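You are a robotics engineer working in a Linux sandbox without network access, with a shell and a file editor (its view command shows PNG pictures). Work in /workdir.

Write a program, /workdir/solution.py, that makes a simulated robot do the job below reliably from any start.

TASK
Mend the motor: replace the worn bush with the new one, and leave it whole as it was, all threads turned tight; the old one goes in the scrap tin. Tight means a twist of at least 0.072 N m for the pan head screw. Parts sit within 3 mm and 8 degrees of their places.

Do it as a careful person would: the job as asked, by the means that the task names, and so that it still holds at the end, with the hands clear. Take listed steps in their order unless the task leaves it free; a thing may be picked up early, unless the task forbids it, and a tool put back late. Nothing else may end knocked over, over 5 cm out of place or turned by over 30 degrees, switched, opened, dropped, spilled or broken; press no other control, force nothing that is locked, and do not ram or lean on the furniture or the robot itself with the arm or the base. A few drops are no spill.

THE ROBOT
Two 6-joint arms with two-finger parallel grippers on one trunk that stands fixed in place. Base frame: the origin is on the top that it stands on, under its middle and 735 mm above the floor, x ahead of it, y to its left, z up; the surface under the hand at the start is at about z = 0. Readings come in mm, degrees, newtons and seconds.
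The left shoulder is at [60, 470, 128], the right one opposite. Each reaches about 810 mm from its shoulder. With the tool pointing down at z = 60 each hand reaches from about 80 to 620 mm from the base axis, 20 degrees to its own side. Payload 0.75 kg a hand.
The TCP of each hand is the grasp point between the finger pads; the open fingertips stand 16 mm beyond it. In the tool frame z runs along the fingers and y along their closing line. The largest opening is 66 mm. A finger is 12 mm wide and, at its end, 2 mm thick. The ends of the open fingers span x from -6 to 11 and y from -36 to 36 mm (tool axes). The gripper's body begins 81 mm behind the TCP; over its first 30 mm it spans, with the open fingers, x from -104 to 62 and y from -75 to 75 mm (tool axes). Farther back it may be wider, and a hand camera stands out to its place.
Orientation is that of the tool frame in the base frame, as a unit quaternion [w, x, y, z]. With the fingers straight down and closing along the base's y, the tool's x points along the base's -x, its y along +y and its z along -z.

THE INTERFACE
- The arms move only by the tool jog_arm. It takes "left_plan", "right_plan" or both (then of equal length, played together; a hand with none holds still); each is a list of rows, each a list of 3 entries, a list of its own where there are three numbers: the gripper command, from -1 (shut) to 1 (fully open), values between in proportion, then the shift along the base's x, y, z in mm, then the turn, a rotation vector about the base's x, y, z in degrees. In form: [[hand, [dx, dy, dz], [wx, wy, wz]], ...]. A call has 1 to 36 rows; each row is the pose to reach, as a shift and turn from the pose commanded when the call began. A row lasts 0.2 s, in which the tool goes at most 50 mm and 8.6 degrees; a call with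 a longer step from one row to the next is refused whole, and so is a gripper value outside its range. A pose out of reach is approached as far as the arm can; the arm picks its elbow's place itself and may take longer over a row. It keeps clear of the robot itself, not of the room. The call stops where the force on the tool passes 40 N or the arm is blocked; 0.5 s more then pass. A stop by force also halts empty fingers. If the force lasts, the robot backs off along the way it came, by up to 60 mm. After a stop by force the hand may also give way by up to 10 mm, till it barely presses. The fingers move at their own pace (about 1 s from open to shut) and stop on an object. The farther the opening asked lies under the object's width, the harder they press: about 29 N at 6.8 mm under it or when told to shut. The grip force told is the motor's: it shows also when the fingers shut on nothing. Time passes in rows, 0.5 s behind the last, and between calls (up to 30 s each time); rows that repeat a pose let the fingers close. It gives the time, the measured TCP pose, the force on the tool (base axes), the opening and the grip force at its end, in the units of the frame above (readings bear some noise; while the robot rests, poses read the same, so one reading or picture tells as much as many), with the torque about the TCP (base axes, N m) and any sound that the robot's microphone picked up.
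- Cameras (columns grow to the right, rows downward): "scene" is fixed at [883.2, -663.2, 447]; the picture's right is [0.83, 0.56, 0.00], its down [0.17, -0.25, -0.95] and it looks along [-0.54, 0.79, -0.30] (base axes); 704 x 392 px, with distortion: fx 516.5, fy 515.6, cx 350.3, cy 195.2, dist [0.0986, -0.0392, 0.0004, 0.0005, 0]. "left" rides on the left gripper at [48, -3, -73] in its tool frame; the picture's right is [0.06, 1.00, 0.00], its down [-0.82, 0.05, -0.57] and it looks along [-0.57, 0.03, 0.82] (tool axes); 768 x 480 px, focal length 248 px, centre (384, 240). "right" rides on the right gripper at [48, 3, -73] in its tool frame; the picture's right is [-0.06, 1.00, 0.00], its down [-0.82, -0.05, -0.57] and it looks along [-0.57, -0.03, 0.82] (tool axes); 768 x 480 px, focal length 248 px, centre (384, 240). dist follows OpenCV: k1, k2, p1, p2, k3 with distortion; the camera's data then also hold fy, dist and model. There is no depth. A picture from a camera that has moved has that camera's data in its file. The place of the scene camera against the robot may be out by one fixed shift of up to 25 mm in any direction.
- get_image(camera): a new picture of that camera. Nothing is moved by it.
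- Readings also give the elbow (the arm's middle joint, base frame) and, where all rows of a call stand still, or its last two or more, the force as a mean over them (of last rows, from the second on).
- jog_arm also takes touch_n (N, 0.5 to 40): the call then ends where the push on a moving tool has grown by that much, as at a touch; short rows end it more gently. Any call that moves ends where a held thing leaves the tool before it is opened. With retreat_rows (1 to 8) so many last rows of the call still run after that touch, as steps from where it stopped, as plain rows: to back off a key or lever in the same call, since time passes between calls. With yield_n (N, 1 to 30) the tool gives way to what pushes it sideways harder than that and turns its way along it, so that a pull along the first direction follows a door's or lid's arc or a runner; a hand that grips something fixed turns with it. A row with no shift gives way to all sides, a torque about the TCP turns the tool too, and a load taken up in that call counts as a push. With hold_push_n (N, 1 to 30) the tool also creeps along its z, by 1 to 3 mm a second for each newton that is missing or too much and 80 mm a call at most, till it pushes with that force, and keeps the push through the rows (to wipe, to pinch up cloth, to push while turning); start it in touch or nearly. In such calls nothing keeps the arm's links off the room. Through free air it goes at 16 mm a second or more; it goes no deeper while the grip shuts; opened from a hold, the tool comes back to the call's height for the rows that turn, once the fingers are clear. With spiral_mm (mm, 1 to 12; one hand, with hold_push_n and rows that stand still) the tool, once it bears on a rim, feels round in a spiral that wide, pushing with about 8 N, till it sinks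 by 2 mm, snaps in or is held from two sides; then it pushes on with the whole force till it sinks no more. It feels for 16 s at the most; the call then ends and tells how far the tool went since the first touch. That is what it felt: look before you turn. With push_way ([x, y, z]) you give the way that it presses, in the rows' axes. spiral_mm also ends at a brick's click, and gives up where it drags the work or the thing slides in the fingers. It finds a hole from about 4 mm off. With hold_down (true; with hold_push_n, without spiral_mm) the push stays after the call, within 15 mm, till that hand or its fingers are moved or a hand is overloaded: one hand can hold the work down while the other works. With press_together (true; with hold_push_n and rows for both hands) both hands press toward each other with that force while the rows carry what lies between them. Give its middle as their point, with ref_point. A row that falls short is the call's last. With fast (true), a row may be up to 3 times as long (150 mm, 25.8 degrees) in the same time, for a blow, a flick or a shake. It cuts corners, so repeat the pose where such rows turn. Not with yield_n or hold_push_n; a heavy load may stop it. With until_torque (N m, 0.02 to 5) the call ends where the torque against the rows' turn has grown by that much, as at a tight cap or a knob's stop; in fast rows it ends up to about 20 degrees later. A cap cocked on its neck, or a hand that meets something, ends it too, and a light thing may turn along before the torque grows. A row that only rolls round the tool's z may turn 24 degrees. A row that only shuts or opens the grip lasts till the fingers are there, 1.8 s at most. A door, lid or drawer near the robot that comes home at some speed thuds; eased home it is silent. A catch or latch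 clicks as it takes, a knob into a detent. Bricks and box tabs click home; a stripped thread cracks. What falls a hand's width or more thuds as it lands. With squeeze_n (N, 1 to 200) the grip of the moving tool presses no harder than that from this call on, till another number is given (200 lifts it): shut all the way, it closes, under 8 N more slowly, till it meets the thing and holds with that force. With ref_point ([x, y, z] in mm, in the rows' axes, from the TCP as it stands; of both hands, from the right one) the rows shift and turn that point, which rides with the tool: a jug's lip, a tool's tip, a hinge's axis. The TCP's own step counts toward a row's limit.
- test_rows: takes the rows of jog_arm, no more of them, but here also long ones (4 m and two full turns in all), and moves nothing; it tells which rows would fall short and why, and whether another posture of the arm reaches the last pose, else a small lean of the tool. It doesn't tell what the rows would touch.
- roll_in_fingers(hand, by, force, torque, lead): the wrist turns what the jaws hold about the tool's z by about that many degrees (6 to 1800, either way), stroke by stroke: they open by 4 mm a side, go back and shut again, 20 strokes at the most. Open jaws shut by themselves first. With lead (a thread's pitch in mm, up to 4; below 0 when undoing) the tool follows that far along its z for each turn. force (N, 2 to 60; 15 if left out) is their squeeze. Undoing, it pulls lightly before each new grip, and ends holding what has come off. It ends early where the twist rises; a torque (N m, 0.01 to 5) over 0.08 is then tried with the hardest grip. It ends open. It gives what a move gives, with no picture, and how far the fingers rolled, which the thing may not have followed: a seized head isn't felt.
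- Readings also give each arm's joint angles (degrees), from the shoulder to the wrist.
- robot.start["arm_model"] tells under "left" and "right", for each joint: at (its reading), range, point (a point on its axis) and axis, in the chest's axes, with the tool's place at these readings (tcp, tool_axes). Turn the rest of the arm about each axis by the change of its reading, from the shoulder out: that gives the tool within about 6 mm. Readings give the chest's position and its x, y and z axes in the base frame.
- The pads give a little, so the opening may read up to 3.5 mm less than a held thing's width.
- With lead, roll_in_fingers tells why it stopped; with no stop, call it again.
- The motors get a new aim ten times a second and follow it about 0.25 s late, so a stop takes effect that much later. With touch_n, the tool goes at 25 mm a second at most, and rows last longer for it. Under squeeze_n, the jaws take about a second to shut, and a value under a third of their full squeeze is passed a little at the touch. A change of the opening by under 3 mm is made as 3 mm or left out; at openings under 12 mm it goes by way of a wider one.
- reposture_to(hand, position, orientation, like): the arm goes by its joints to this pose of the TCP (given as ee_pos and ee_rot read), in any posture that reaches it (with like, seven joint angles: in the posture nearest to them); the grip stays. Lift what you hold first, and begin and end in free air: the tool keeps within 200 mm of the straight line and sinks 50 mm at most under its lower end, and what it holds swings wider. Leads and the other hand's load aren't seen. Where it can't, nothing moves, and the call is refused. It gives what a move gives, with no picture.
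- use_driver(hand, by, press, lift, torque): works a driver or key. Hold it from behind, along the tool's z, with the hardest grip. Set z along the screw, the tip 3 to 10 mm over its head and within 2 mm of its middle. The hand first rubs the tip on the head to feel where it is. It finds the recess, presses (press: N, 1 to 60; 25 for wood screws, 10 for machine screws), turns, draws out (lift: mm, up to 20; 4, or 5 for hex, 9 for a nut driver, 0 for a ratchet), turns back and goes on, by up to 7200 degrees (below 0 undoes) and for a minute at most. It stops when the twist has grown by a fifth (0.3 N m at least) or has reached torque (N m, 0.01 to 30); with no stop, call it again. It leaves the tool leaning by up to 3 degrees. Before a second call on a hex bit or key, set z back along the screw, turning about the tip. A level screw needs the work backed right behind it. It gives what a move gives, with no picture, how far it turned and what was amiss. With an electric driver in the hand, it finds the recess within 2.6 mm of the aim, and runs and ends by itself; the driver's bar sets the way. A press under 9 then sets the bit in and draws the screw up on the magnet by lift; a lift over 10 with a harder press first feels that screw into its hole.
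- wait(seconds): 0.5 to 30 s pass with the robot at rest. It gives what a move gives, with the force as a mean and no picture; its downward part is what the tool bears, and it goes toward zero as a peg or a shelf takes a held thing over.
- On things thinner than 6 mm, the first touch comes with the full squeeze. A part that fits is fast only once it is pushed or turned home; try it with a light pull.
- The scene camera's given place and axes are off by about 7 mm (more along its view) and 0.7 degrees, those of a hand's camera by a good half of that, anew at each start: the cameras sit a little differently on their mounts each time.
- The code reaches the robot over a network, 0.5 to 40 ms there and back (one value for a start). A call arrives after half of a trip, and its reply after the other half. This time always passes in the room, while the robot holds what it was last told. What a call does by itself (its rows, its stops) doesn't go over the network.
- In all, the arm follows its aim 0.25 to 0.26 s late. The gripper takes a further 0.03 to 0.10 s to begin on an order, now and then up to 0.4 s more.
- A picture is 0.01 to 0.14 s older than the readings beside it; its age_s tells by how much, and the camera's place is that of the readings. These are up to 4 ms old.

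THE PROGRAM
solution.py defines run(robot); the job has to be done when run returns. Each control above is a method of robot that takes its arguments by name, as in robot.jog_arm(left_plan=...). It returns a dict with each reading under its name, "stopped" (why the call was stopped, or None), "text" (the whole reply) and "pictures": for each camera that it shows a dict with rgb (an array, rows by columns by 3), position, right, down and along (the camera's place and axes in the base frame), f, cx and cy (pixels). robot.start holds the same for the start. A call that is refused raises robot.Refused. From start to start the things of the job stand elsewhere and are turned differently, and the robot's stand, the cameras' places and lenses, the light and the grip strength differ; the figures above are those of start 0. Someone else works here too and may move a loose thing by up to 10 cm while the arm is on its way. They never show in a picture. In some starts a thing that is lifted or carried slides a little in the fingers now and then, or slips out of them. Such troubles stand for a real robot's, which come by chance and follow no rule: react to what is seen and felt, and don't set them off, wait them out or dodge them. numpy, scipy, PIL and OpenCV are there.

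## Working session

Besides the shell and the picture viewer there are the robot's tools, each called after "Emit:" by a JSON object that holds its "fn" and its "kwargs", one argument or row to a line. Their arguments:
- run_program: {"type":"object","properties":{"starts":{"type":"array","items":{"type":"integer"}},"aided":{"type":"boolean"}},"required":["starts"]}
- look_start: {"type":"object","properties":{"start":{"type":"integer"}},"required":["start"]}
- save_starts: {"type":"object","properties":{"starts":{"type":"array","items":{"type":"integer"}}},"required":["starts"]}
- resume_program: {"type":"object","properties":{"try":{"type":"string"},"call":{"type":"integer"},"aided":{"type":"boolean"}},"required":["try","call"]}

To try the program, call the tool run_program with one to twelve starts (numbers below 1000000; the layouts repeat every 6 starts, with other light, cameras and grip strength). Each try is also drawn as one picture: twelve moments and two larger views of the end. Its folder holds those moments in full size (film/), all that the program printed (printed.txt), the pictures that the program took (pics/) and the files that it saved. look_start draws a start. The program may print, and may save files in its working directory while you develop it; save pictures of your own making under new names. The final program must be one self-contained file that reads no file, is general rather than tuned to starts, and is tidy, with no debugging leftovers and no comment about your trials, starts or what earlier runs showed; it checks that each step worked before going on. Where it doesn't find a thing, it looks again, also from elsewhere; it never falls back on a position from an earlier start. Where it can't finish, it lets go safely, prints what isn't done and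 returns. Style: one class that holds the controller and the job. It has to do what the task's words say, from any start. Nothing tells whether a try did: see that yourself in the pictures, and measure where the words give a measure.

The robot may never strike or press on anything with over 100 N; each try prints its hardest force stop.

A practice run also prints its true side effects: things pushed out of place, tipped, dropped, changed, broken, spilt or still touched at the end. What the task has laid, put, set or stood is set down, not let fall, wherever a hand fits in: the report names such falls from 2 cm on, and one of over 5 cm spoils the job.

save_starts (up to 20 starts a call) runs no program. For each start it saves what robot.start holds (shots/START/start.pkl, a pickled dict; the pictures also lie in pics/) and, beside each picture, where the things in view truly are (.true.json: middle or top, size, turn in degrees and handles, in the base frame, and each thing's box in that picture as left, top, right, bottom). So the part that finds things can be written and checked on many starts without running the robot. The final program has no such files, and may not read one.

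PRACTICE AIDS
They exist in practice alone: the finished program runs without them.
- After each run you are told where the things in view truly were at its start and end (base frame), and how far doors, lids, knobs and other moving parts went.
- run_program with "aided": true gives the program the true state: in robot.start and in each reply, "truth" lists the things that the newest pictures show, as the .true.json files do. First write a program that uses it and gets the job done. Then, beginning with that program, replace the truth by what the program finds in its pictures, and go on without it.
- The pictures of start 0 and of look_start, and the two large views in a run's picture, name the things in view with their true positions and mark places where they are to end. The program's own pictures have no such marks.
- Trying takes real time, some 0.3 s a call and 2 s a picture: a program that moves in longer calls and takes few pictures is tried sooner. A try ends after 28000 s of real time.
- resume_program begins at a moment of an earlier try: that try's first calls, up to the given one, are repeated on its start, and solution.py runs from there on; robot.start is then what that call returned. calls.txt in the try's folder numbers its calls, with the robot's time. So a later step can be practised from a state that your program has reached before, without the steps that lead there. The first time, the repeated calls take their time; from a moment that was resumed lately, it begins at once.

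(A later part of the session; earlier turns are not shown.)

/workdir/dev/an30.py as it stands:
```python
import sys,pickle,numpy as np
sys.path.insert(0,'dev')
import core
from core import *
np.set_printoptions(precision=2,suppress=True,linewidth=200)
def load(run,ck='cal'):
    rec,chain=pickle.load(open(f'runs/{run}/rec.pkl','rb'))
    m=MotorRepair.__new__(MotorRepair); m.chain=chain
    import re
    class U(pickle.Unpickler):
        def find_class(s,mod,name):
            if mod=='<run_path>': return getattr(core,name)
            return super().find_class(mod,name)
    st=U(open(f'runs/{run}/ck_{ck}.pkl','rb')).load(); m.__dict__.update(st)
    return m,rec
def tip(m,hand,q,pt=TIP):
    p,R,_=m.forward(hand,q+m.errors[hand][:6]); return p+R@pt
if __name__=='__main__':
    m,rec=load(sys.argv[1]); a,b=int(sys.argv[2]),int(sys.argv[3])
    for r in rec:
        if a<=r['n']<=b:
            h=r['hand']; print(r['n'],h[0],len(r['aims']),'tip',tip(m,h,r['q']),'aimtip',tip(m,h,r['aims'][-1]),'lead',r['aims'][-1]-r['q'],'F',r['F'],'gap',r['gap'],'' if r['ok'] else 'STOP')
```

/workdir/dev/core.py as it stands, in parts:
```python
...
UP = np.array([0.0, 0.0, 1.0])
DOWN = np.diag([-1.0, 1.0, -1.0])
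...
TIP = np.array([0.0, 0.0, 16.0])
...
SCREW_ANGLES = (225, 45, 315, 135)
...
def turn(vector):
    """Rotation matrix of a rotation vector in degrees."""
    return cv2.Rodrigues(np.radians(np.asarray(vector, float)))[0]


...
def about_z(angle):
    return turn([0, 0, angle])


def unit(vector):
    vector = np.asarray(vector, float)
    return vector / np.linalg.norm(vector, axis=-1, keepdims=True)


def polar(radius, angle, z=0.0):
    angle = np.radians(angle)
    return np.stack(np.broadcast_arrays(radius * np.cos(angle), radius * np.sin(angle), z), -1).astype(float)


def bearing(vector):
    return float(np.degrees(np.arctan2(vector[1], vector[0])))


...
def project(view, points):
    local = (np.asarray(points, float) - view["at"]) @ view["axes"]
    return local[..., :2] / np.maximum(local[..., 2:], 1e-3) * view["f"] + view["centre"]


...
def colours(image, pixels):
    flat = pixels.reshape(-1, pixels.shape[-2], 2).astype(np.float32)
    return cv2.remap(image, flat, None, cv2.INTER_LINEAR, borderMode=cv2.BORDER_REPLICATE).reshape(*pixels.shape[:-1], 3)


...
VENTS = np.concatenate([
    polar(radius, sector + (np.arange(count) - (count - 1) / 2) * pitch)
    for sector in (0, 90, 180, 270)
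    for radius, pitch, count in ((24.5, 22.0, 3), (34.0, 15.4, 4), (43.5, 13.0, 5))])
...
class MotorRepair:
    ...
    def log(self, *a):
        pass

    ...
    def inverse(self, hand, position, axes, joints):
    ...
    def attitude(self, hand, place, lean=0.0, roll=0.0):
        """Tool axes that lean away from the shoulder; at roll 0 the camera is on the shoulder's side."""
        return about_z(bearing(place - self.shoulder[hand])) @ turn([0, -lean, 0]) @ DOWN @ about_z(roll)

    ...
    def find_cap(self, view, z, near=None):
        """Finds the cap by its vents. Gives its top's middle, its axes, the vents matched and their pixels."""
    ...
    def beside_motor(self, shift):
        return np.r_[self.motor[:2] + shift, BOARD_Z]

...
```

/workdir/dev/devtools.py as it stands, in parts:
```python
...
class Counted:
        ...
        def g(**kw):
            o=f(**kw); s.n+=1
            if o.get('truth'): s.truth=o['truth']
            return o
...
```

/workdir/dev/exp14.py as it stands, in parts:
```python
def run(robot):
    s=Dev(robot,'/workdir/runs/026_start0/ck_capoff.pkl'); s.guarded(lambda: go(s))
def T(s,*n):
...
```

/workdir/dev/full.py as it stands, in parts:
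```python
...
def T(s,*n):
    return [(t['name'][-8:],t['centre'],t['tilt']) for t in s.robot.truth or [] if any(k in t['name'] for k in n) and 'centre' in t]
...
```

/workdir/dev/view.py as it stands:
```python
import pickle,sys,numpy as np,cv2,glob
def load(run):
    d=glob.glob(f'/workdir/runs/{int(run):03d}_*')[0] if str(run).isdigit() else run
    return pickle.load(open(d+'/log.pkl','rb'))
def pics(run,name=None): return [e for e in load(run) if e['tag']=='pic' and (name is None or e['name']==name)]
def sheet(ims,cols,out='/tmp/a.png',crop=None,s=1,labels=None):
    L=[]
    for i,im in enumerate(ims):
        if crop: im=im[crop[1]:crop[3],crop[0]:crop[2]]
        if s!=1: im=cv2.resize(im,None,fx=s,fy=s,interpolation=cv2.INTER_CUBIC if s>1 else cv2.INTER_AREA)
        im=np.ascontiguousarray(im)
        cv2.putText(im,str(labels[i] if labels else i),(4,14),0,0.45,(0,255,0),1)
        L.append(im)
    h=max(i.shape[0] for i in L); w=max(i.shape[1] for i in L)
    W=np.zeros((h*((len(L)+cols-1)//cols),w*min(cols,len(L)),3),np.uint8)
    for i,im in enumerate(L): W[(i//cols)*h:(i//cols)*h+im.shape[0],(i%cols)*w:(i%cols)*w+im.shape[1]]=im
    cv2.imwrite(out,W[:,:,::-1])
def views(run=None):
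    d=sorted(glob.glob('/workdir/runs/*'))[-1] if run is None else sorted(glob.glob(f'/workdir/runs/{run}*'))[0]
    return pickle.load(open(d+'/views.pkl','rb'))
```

View /tmp/a.png

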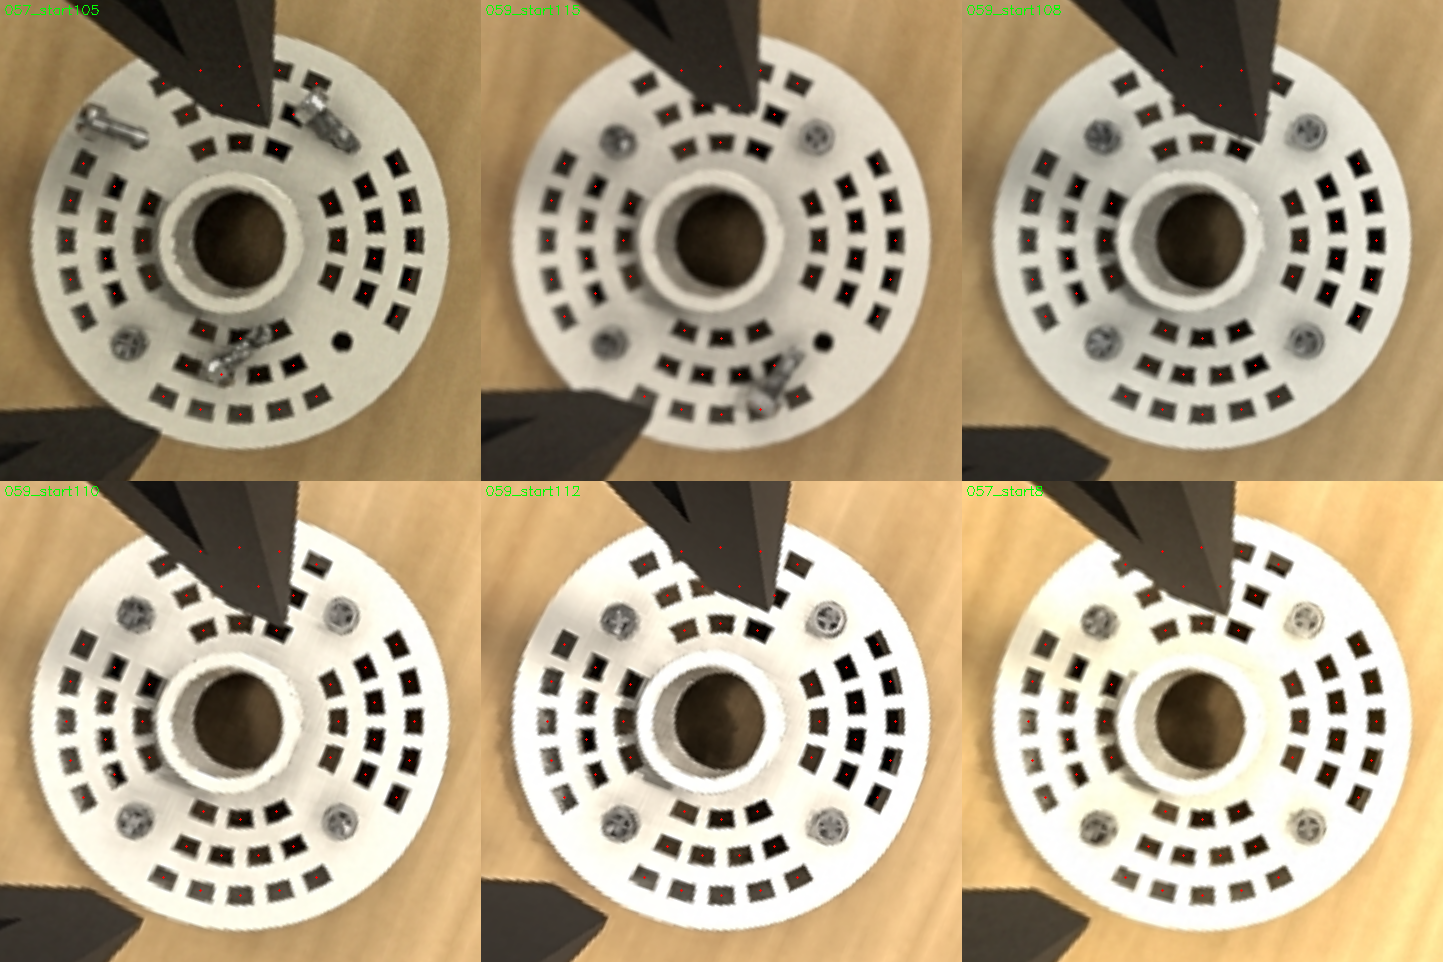

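```bash
cd /workdir && cat > dev/an33.py <<'E'
import sys,glob,os; sys.path.insert(0,'dev')
from view import *
from core import *
from scipy.ndimage import percentile_filter
import an30
np.set_printoptions(precision=2,suppress=True,linewidth=200)
def level_grid(reach, step):
    steps = np.arange(-reach, reach + step / 2, step)
    return np.stack(np.meshgrid(steps, steps, [0.0]), -1)[:, :, 0]
def oddness(view, points):
    tone = np.log(colours(view["rgb"], project(view, points)) + 25)
    ground = percentile_filter(tone[::4, ::4], 70, (11, 11, 1))
    return tone - cv2.resize(cv2.blur(ground, (5, 5)), tone.shape[1::-1])
def cap_solid(grid):
    radius = np.linalg.norm(grid, axis=-1)
    solid = (radius > 19.5) & (radius < 50.5)
    for vent in VENTS:
        out = unit(vent); d = grid - vent
        solid &= (np.abs(d @ out) > 3.0) | (np.abs(d @ np.cross(UP, out)) > 3.9)
    return solid
def best_screw(ev):
    x, y, _ = np.moveaxis(level_grid(20, 0.5), -1, 0)
    best = (-9,)
    for h in range(0, 360, 8):
        a, b = x * np.cos(np.radians(h)) + y * np.sin(np.radians(h)), np.abs(y * np.cos(np.radians(h)) - x * np.sin(np.radians(h)))
        head, shank = (np.abs(a) < 2.6) & (b < 4.5), (a > 2.6) & (a < 15.5) & (b < 2.2)
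        band = (cv2.dilate(np.uint8(head | shank), np.ones((13, 13))) > cv2.dilate(np.uint8(head | shank), np.ones((5, 5))))
        H, S = (cv2.filter2D(ev, -1, np.float32(k / k.sum())) for k in (head, shank))
        B = cv2.filter2D(np.maximum(ev, 0), -1, np.float32(band / band.sum()))
        sc = np.minimum(H, S) + (H + S) / 2 - 2 * B
        i = np.unravel_index(sc.argmax(), sc.shape)
        if sc[i] > best[0]: best = (sc[i], i, h, H[i], S[i], B[i])
    return best
if __name__=='__main__':
  ims=[];lab=[]
  for d in sorted(glob.glob('runs/05[679]_*')):
    run=os.path.basename(d)
    if not os.path.exists(d+'/ck_capoff.pkl'): continue
    V=views(run+'/'[:0]) if False else pickle.load(open(d+'/views.pkl','rb')); m,_=an30.load(run,'capoff')
    v=[v for v in V if v['n']==m.n][0]; v=dict(v,rgb=v['rgb'].astype(np.float32))
    f=m.find_cap(v,53,m.parked_cap[:3])
    if f is None: print(run,'no cap'); continue
    top,axes=f[:2]; g=level_grid(56,0.5)
    o=oddness(v,top+g@axes.T); dark=-o.mean(2)
    feats=[]
    for hole in polar(36,SCREW_ANGLES):
        par=(v['at']-top-axes@hole)@axes; par=-par*[1,1,0]/par[2]*2
        r=np.linalg.norm(g-hole-par,axis=-1); r0=np.linalg.norm(g-hole,axis=-1)
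        feats.append([dark[r0<2].mean(),dark[(r>3.2)&(r<4.2)].mean(),np.mean(dark[(r>6.5)&(r<9)]>0.25)])
    ev=np.float32(np.clip((np.linalg.norm(o,axis=2)-0.3)/0.15,-1,1)*cap_solid(g))
    finger=cv2.dilate(cv2.morphologyEx(np.uint8(colours(v['rgb'],project(v,top+g@axes.T)).max(2)<90),cv2.MORPH_OPEN,np.ones((11,11))),np.ones((17,17)))
    ev*=1-finger
    b=best_screw(ev)
    print(run[4:],np.array(feats).T.round(2).tolist(),'stray %.2f'%b[0],g[b[1]][:2],b[2],np.array(b[3:]))
    if run[-3:] in('105','115','108','112','116') or run.endswith('t8'):
        im=np.uint8(127-ev*127)[...,None].repeat(3,2); im=cv2.resize(im,None,fx=2,fy=2)
        p=np.array(b[1][::-1])*2; cv2.circle(im,tuple(map(int,p)),16,(255,0,0),1); cv2.line(im,tuple(map(int,p)),tuple(map(int,p+polar(62,b[2])[:2])),(255,0,0),1)
        ims.append(im); lab.append(run)
  sheet(ims[:6],3,labels=lab)
E
python3 dev/an33.py
```

```text
start1 [[0.56, 0.48, 0.69, 0.63], [0.45, 0.41, 0.43, 0.38], [0.0, 0.0, 0.0, 0.0]] stray 0.72 [-24.   24.5] 120 [0.73 0.24 0.01]
start12 [[0.76, 0.54, 0.56, 0.64], [0.42, 0.31, 0.3, 0.43], [0.0, 0.0, 0.0, 0.0]] stray 0.55 [-24.5 -26. ] 120 [0.85 0.09 0.01]
start14 [[1.03, 0.86, 0.63, 0.86], [0.58, 0.49, 0.4, 0.49], [0.0, 0.0, 0.0, 0.0]] stray 0.45 [-18.  11.] 48 [0.23 0.25 0.01]
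start18 [[0.78, 0.5, 0.52, 0.63], [0.46, 0.41, 0.3, 0.42], [0.0, 0.0, 0.0, 0.0]] stray 0.49 [-18.  11.] 48 [0.26 0.27 0.02]
start22 [[0.63, 0.57, 0.5, 0.66], [0.46, 0.37, 0.34, 0.41], [0.0, 0.0, 0.0, 0.0]] stray 0.46 [-24.5 -27. ] 120 [0.87 0.03 0.01]
start25 [[0.52, 0.63, 0.61, 0.61], [0.62, 0.54, 0.39, 0.58], [0.0, 0.0, 0.0, 0.0]] stray 0.85 [-26.   24.5] 120 [0.82 0.3  0.01]
start29 [[0.74, 0.63, 0.57, 0.5], [0.47, 0.44, 0.28, 0.51], [0.0, 0.0, 0.0, 0.0]] stray 0.66 [-17.   11.5] 48 [0.35 0.36 0.02]
start33 [[0.61, 0.53, 0.59, 0.63], [0.51, 0.35, 0.37, 0.37], [0.0, 0.0, 0.0, 0.0]] stray 0.52 [-17.  12.] 48 [0.28 0.26 0.01]
start35 [[0.64, 0.72, 0.53, 0.66], [0.55, 0.42, 0.38, 0.48], [0.0, 0.0, 0.01, 0.0]] stray 0.80 [ 26.5 -24. ] 224 [0.84 0.27 0.02]
start39 [[0.78, 0.76, 0.68, 0.49], [0.46, 0.47, 0.45, 0.53], [0.0, 0.0, 0.0, 0.0]] stray 0.56 [-24.5 -26. ] 120 [0.85 0.09 0.  ]
start4 [[0.62, 0.59, 0.58, 0.51], [0.47, 0.44, 0.44, 0.46], [0.0, 0.0, 0.0, 0.0]] stray 0.61 [-16.5  11.5] 48 [0.34 0.32 0.02]
start8 [[0.78, 0.56, 0.57, 0.47], [0.57, 0.38, 0.4, 0.53], [0.0, 0.0, 0.0, 0.0]] stray 0.48 [-25.5 -27.5] 112 [0.82 0.06 0.01]
start100 [[0.72, 0.62, 0.48, 0.77], [0.45, 0.37, 0.4, 0.39], [0.0, 0.0, 0.0, 0.0]] stray 0.60 [-25.   26.5] 304 [0.94 0.1  0.01]
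start101 [[0.62, 0.45, 0.72, 0.78], [0.59, 0.52, 0.38, 0.54], [0.0, 0.0, 0.0, 0.0]] stray 0.72 [-24.5 -26.5] 120 [0.78 0.23 0.  ]
start102 [[0.7, 0.47, 0.34, 0.42], [0.33, 0.34, 0.24, 0.33], [0.0, 0.0, 0.0, 0.0]] stray 0.60 [-25.  -25.5] 120 [0.77 0.15 0.  ]
start103 [[0.51, 0.5, 0.53, 0.73], [0.4, 0.3, 0.26, 0.46], [0.0, 0.0, 0.0, 0.0]] stray 0.57 [-17.  12.] 48 [0.3  0.3  0.01]
start104 [[0.64, 0.56, 0.66, 0.64], [0.53, 0.4, 0.29, 0.45], [0.0, 0.0, 0.0, 0.0]] stray 0.85 [-16.5  12. ] 48 [0.47 0.44 0.02]
start105 [[0.31, 1.87, 0.51, 0.72], [0.16, -0.0, 0.47, 0.37], [0.11, 0.0, 0.17, 0.0]] stray 1.18 [ 19.  -30.5] 40 [0.64 0.61 0.03]
start106 [[0.94, 0.67, 0.65, 0.75], [0.47, 0.48, 0.36, 0.5], [0.0, 0.0, 0.0, 0.0]] stray 0.56 [-24.5 -26. ] 120 [0.78 0.12 0.01]
start107 [[0.93, 0.57, 0.65, 0.6], [0.47, 0.42, 0.33, 0.5], [0.0, 0.0, 0.0, 0.0]] stray 0.66 [-17.5  11.5] 48 [0.35 0.34 0.01]
start14 [[1.06, 0.43, 0.61, 0.48], [0.57, 0.44, 0.4, 0.48], [0.0, 0.0, 0.0, 0.0]] stray 0.83 [-24.5 -25.5] 120 [0.86 0.28 0.01]
start25 [[0.97, 0.59, 0.66, 0.56], [0.51, 0.48, 0.38, 0.56], [0.0, 0.0, 0.0, 0.0]] stray 0.76 [-25. -26.] 120 [0.9  0.22 0.01]
start33 [[0.6, 0.63, 0.63, 0.67], [0.45, 0.43, 0.37, 0.53], [0.0, 0.0, 0.0, 0.0]] stray 0.58 [-27. -23.] 328 [0.8  0.12 0.  ]
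start8 [[0.6, 0.56, 0.48, 0.72], [0.42, 0.37, 0.23, 0.5], [0.0, 0.0, 0.0, 0.0]] stray 0.46 [  5.  -46.5] 336 [0.24 0.23 0.  ]
start108 [[0.79, 0.7, 0.52, 0.47], [0.44, 0.43, 0.43, 0.43], [0.0, 0.0, 0.0, 0.0]] stray 0.81 [ 28.5 -27. ] 168 [0.77 0.3  0.02]
start109 [[0.9, 0.5, 0.63, 0.52], [0.5, 0.46, 0.34, 0.5], [0.0, 0.0, 0.0, 0.0]] stray 0.83 [-26. -26.] 112 [0.88 0.27 0.01]
start110 [[0.74, 0.61, 0.72, 0.61], [0.59, 0.4, 0.46, 0.52], [0.0, 0.0, 0.0, 0.0]] stray 0.56 [-16.5  12. ] 48 [0.32 0.28 0.01]
start111 [[0.86, 0.61, 0.67, 0.48], [0.35, 0.41, 0.33, 0.44], [0.0, 0.0, 0.0, 0.0]] stray 0.53 [-25.  -25.5] 120 [0.84 0.08 0.01]
start112 [[0.55, 0.56, 0.7, 0.73], [0.53, 0.4, 0.37, 0.53], [0.0, 0.0, 0.0, 0.0]] stray 0.58 [-24.5 -26.5] 120 [0.83 0.12 0.01]
start113 [[0.65, 0.59, 0.72, 0.58], [0.48, 0.41, 0.39, 0.4], [0.0, 0.0, 0.0, 0.0]] stray 0.85 [-25.  26.] 136 [0.79 0.31 0.  ]
start114 [[0.53, 0.62, 0.66, 0.56], [0.46, 0.41, 0.34, 0.42], [0.0, 0.0, 0.0, 0.0]] stray 0.74 [-24.5 -26. ] 120 [0.84 0.22 0.01]
start115 [[0.69, 1.76, 0.56, 0.66], [0.4, 0.04, 0.34, 0.41], [0.0, 0.1, 0.0, 0.0]] stray 0.95 [11.5 39. ] 304 [0.52 0.55 0.05]
start116 [[0.72, 0.54, 0.53, 0.56], [0.45, 0.39, 0.36, 0.44], [0.0, 0.0, 0.0, 0.0]] stray 0.79 [ 28.5 -25. ] 200 [0.85 0.26 0.01]
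start118 [[0.6, 0.57, 0.47, 0.65], [0.45, 0.4, 0.29, 0.37], [0.0, 0.0, 0.0, 0.0]] stray 0.52 [-24.5 -26.5] 120 [0.87 0.06 0.  ]
start119 [[0.75, 0.65, 0.53, 0.51], [0.43, 0.38, 0.43, 0.45], [0.0, 0.0, 0.0, 0.0]] stray 0.65 [-27. -28.] 104 [0.82 0.17 0.01]
```

View /tmp/a.png

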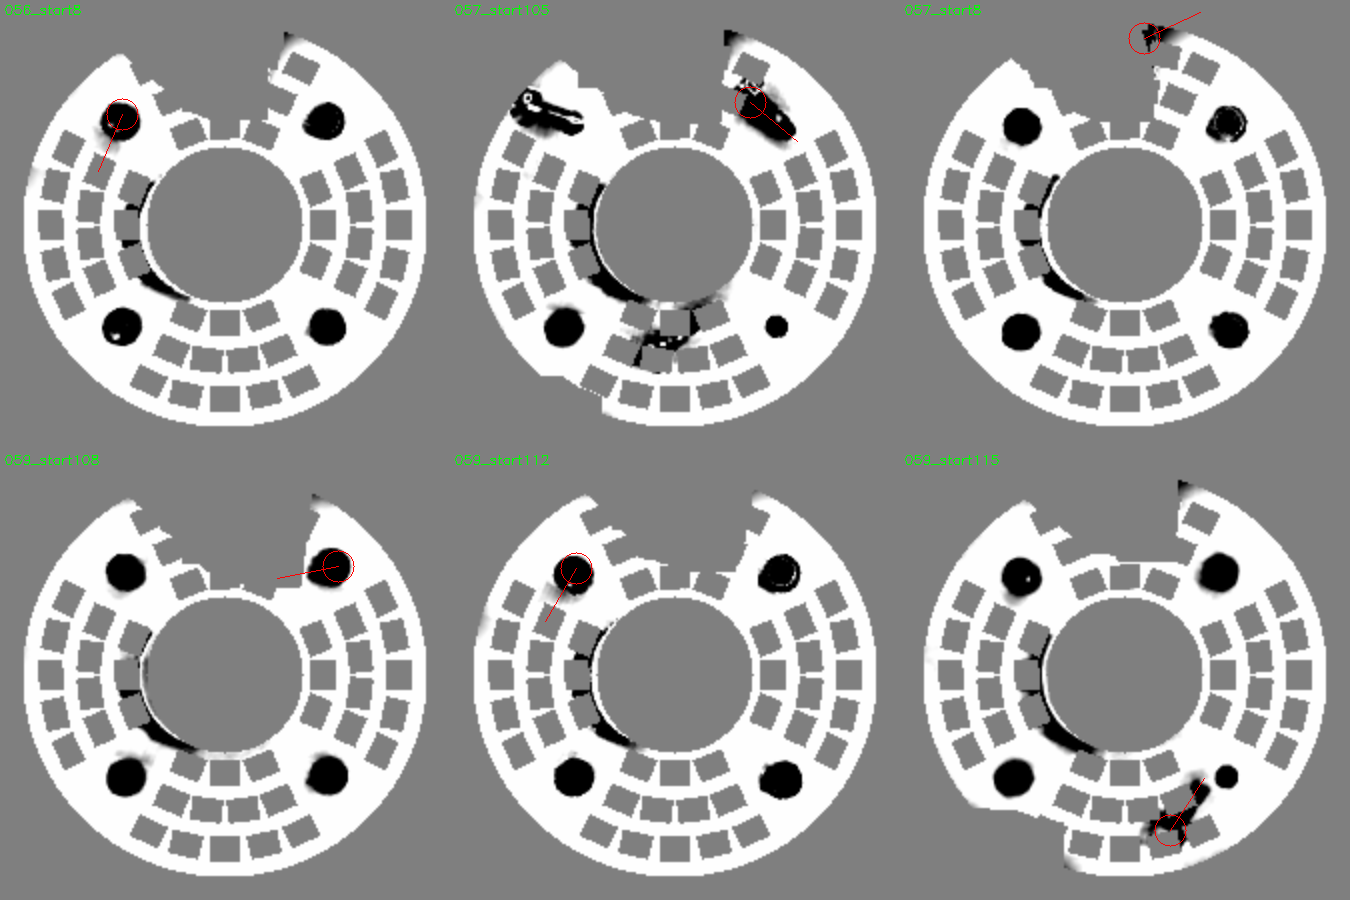

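```bash
cd /workdir && cat > /tmp/s3.py <<'E'
import sys; sys.path.insert(0,'dev')
from view import *
from core import *
import an30
V=views('059_start113'); m,_=an30.load('059_start113','off0')
ims=[];lab=[]
for v in V:
    if v['n']>m.n:
        t=[(t['centre'],t['yaw'],t['tilt']) for t in v['truth'] if 'centre' in t and 'retainer' in t['name']]
        print(v['id'],v['n'],(v['tcp']+v['tool']@TIP).round(),t)
        if t and t[0][2]>45:
            p=project(v,np.array(t[0][0])+[8,2,0]).astype(int)
            im=cv2.copyMakeBorder(v['rgb'],60,60,60,60,0)[p[1]:p[1]+120,p[0]:p[0]+120]
            if im.shape[:2]==(120,120): ims.append(im); lab.append(v['id'])
sheet(ims[:8],4,s=3,labels=lab)
E
python3 /tmp/s3.py
```

```text
31 519 [430. -49. 180.] [([430.0, -49.0, 95.0], 91.0, 0)]
32 527 [432. -47.  96.] [([430.0, -49.0, 95.0], 91.0, 0)]
33 537 [ 382. -264.   74.] [([362.0, -278.0, 27.0], 122.0, 90)]
34 541 [ 384. -265.  196.] [([362.0, -278.0, 27.0], 122.0, 90)]
35 545 [ 527. -262.   74.] [([362.0, -278.0, 27.0], 122.0, 90)]
36 550 [ 334. -205.  194.] [([362.0, -278.0, 27.0], 122.0, 90)]
37 556 [406. -80. 194.] [([362.0, -278.0, 27.0], 122.0, 90)]
38 560 [357. -21. 194.] [([362.0, -278.0, 27.0], 122.0, 90)]
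```

View /tmp/a.png

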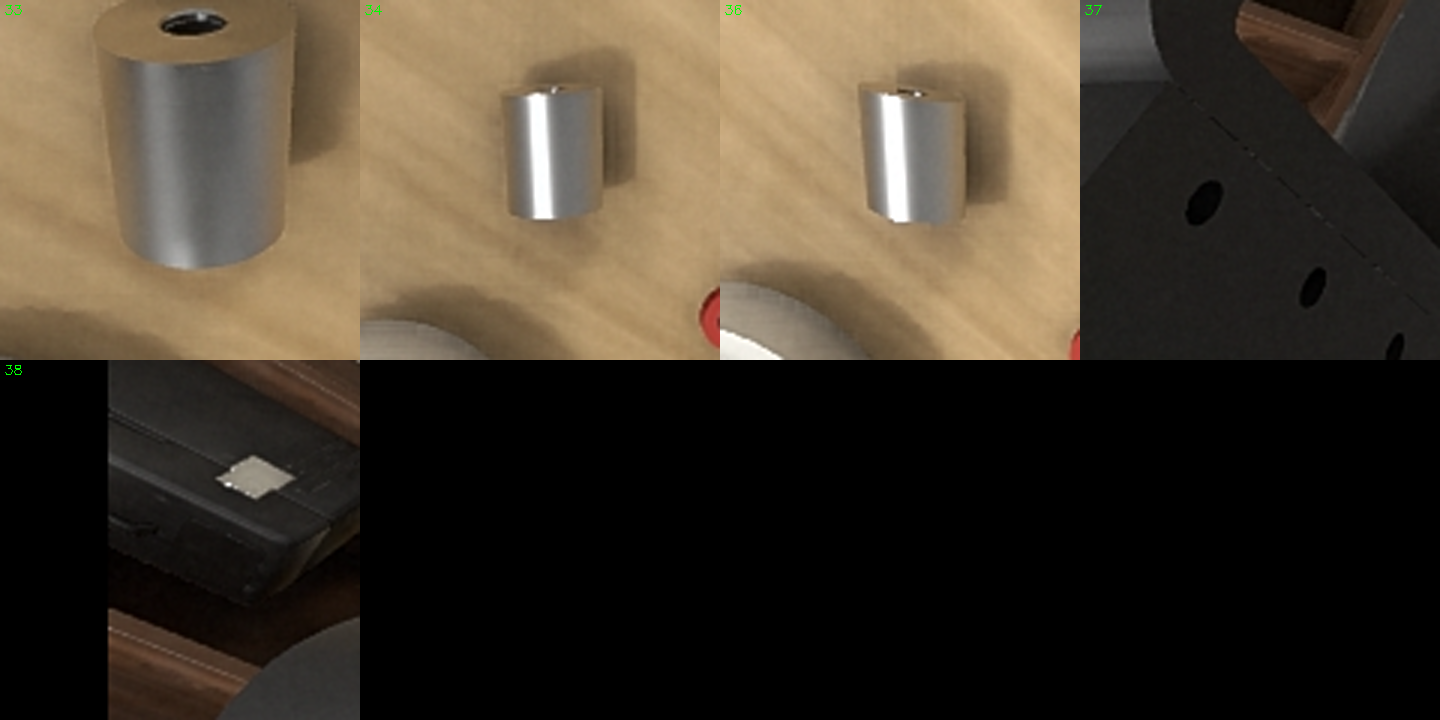

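```bash
cd /workdir && cat > /tmp/s4.py <<'E'
import sys; sys.path.insert(0,'dev')
from view import *
from core import *
import an30
from an33 import level_grid
ims=[];lab=[]
def hue(rgb):
    t=np.log(rgb+25); return t-t.mean(-1,keepdims=True)
for run,ck,k in (('059_start113','off0',34),('057_start8','off2',None),('059_start112','off2',None),('056_start22','way',None),('059_start110','scrap',None),('057_start8','scrap',None)):
    V=pickle.load(open(f'runs/{run}/views.pkl','rb')); m,_=an30.load(run,ck)
    if k is None: k=[v['id'] for v in V if v['n']==m.n or (ck in('way','scrap') and v['n']>m.n)][0]
    v=V[k]; rgb=v['rgb'].astype(np.float32)
    c=[u for u in V if u['hand']==v['hand'] and (u['tcp'][2]<150)][0]
    wood=np.median(hue(colours(c['rgb'].astype(np.float32),project(c,np.r_[c['tcp'][:2],12]+level_grid(15,3)))).reshape(-1,3),0)
    g=np.r_[v['tcp'][:2],20]+level_grid(150,1)
    im=colours(cv2.GaussianBlur(rgb,(0,0),0.7),project(v,g))
    h=hue(im); d=np.linalg.norm(h-wood,axis=-1)
    print(run,k,wood.round(2))
    ims+=[np.uint8(im),cv2.applyColorMap(np.uint8(np.clip(d/0.4,0,1)*255),cv2.COLORMAP_JET)[...,::-1]]; lab+=[run,'']
sheet(ims,4,labels=lab,s=1.15)
m,_=an30.load('057_start105','way')
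np.set_printoptions(precision=0,suppress=True)
def ik(hand,place,axes,q6):
    q=m.joints[hand].copy(); q=np.array([bearing(place-m.shoulder[hand]),20,60,0,60,q6])
    q,miss=m.inverse(hand,place-axes@TIP,axes,q); return q,round(miss,1)
for hand,S in (('right',(120,-145)),('left',(0,190))):
    P=m.beside_motor(S)
    for lean,roll in ((8,0),(8,180),(48,0),(36,180)):
      for z in (0,60):
        for hd in (-20,0,20):
            ax=about_z(hd)@turn([0,-lean,0])@DOWN@about_z(roll)
            r=bearing(m.attitude(hand,P).T@ax[:,0])
            print(hand,lean,roll,z,hd,'roll %.0f'%r,*ik(hand,P+z*UP,ax,r),end=' | ')
        print()
P=m.beside_motor((70,-260))+50*UP
for hd in (-20,-5,10):
    ax=about_z(hd)@turn([0,-32,0])@DOWN@about_z(180); r=bearing(m.attitude('right',P).T@ax[:,0]); print(hd,r,ik('right',P,ax,r))
E
python3 /tmp/s4.py
```

```text
059_start113 34 [ 0.2   0.04 -0.24]
057_start8 34 [ 0.25  0.06 -0.31]
059_start112 33 [ 0.23  0.05 -0.27]
056_start22 39 [ 0.25  0.04 -0.28]
059_start110 42 [ 0.2   0.05 -0.25]
057_start8 42 [ 0.24  0.05 -0.29]
right 8 0 0 -20 roll 49 [32. 46. 56. -7. 72. 53.] 0.0 | right 8 0 0 0 roll 29 [31. 45. 60. -4. 69. 32.] 0.0 | right 8 0 0 20 roll 9 [30. 44. 61. -1. 67. 10.] 0.0 | 
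right 8 0 60 -20 roll 49 [32. 44. 49. -6. 82. 52.] 0.0 | right 8 0 60 0 roll 29 [31. 42. 53. -4. 78. 31.] 0.0 | right 8 0 60 20 roll 9 [30. 41. 55. -1. 76. 10.] 0.0 | 
right 8 180 0 -20 roll -131 [  32.   46.   57.   -7.   72. -127.] 0.0 | right 8 180 0 0 roll -151 [  31.   45.   60.   -4.   69. -148.] 0.0 | right 8 180 0 20 roll -171 [  30.   44.   61.   -1.   67. -170.] 0.0 | 
right 8 180 60 -20 roll -131 [  32.   44.   49.   -6.   82. -128.] 0.0 | right 8 180 60 0 roll -151 [  31.   42.   53.   -4.   78. -149.] 0.0 | right 8 180 60 20 roll -171 [  30.   41.   55.   -1.   76. -170.] 0.0 | 
right 48 0 0 -20 roll 49 [ 44.  38.  86. -61.  50. 103.] 0.0 | right 48 0 0 0 roll 29 [ 39.  32.  99. -74.  29. 100.] 0.0 | right 48 0 0 20 roll 9 [ 33.  28. 105. -95.   9. 104.] 0.0 | 
right 48 0 60 -20 roll 49 [ 44.  33.  84. -56.  54.  94.] 0.0 | right 48 0 60 0 roll 29 [ 39.  25.  97. -60.  33.  85.] 0.0 | right 48 0 60 20 roll 9 [ 33.  21. 103. -49.  13.  57.] 0.0 | 
right 36 180 0 -20 roll -131 [ 40.  38.  80. -42.  50. -96.] 0.0 | right 36 180 0 0 roll -151 [  37.   32.   90.  -40.   33. -114.] 0.0 | right 36 180 0 20 roll -171 [  32.   30.   96.  -20.   20. -152.] 0.0 | 
right 36 180 60 -20 roll -131 [  40.   33.   77.  -38.   57. -102.] 0.0 | right 36 180 60 0 roll -151 [  37.   27.   87.  -33.   41. -123.] 0.0 | right 36 180 60 20 roll -171 [  32.   24.   92.  -14.   29. -158.] 0.0 | 
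left 8 0 0 -20 roll -21 [42. 30. 86. -4. 57. 24.] 0.0 | left 8 0 0 0 roll -41 [43. 31. 84. -6. 59. 46.] 0.0 | left 8 0 0 20 roll -61 [44. 33. 82. -8. 63. 67.] 0.0 | 
left 8 0 60 -20 roll -21 [42. 26. 81. -3. 66. 23.] 0.0 | left 8 0 60 0 roll -41 [43. 27. 79. -6. 68. 45.] 0.0 | left 8 0 60 20 roll -61 [44. 29. 76. -8. 72. 66.] 0.0 | 
left 8 180 0 -20 roll 159 [ 42.  30.  86.  -4.  56. 171.] 98.9 | left 8 180 0 0 roll 139 [ 43.  31.  84.  -6.  59. 171.] 165.8 | left 8 180 0 20 roll 119 [ 44.  33.  82.  -8.  62. 171.] 229.6 | 
left 8 180 60 -20 roll 159 [ 42.  26.  81.  -3.  66. 171.] 97.0 | left 8 180 60 0 roll 139 [ 43.  27.  79.  -6.  68. 171.] 162.5 | left 8 180 60 20 roll 119 [ 44.  28.  77.  -8.  72. 171.] 225.5 | 
left 48 0 0 -20 roll -21 [  50.   21.  119. -100.   22.  122.] 0.0 | left 48 0 0 0 roll -41 [ 56.  26. 110. -75.  40. 115.] 0.0 | left 48 0 0 20 roll -61 [ 59.  33.  97. -60.  58. 116.] 0.0 | 
left 48 0 60 -20 roll -21 [ 50.  13. 117. -74.  23.  94.] 0.0 | left 48 0 60 0 roll -41 [ 56.  18. 108. -64.  43. 102.] 0.0 | left 48 0 60 20 roll -61 [ 59.  26.  94. -55.  62. 108.] 0.0 | 
left 36 180 0 -20 roll 159 [ 48.  21. 112. -47.  22. 171.] 231.7 | left 36 180 0 0 roll 139 [ 52.  24. 105. -50.  38. 171.] 294.9 | left 36 180 0 20 roll 119 [ 55.  30.  95. -45.  54. 171.] 332.1 | 
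left 36 180 60 -20 roll 159 [ 48.  14. 108. -34.  30. 171.] 185.8 | left 36 180 60 0 roll 139 [ 52.  18. 101. -42.  45. 171.] 263.0 | left 36 180 60 20 roll 119 [ 55.  24.  91. -41.  61. 171.] 309.9 | 
-20 -139.9990727145383 (array([  31.,   16.,  105.,  -37.,   43., -106.]), np.float64(0.0))
-5 -154.99907271453833 (array([  27.,   13.,  110.,  -31.,   33., -125.]), np.float64(0.0))
10 -169.99907271453833 (array([  23.,   11.,  113.,  -16.,   26., -154.]), np.float64(0.0))
```

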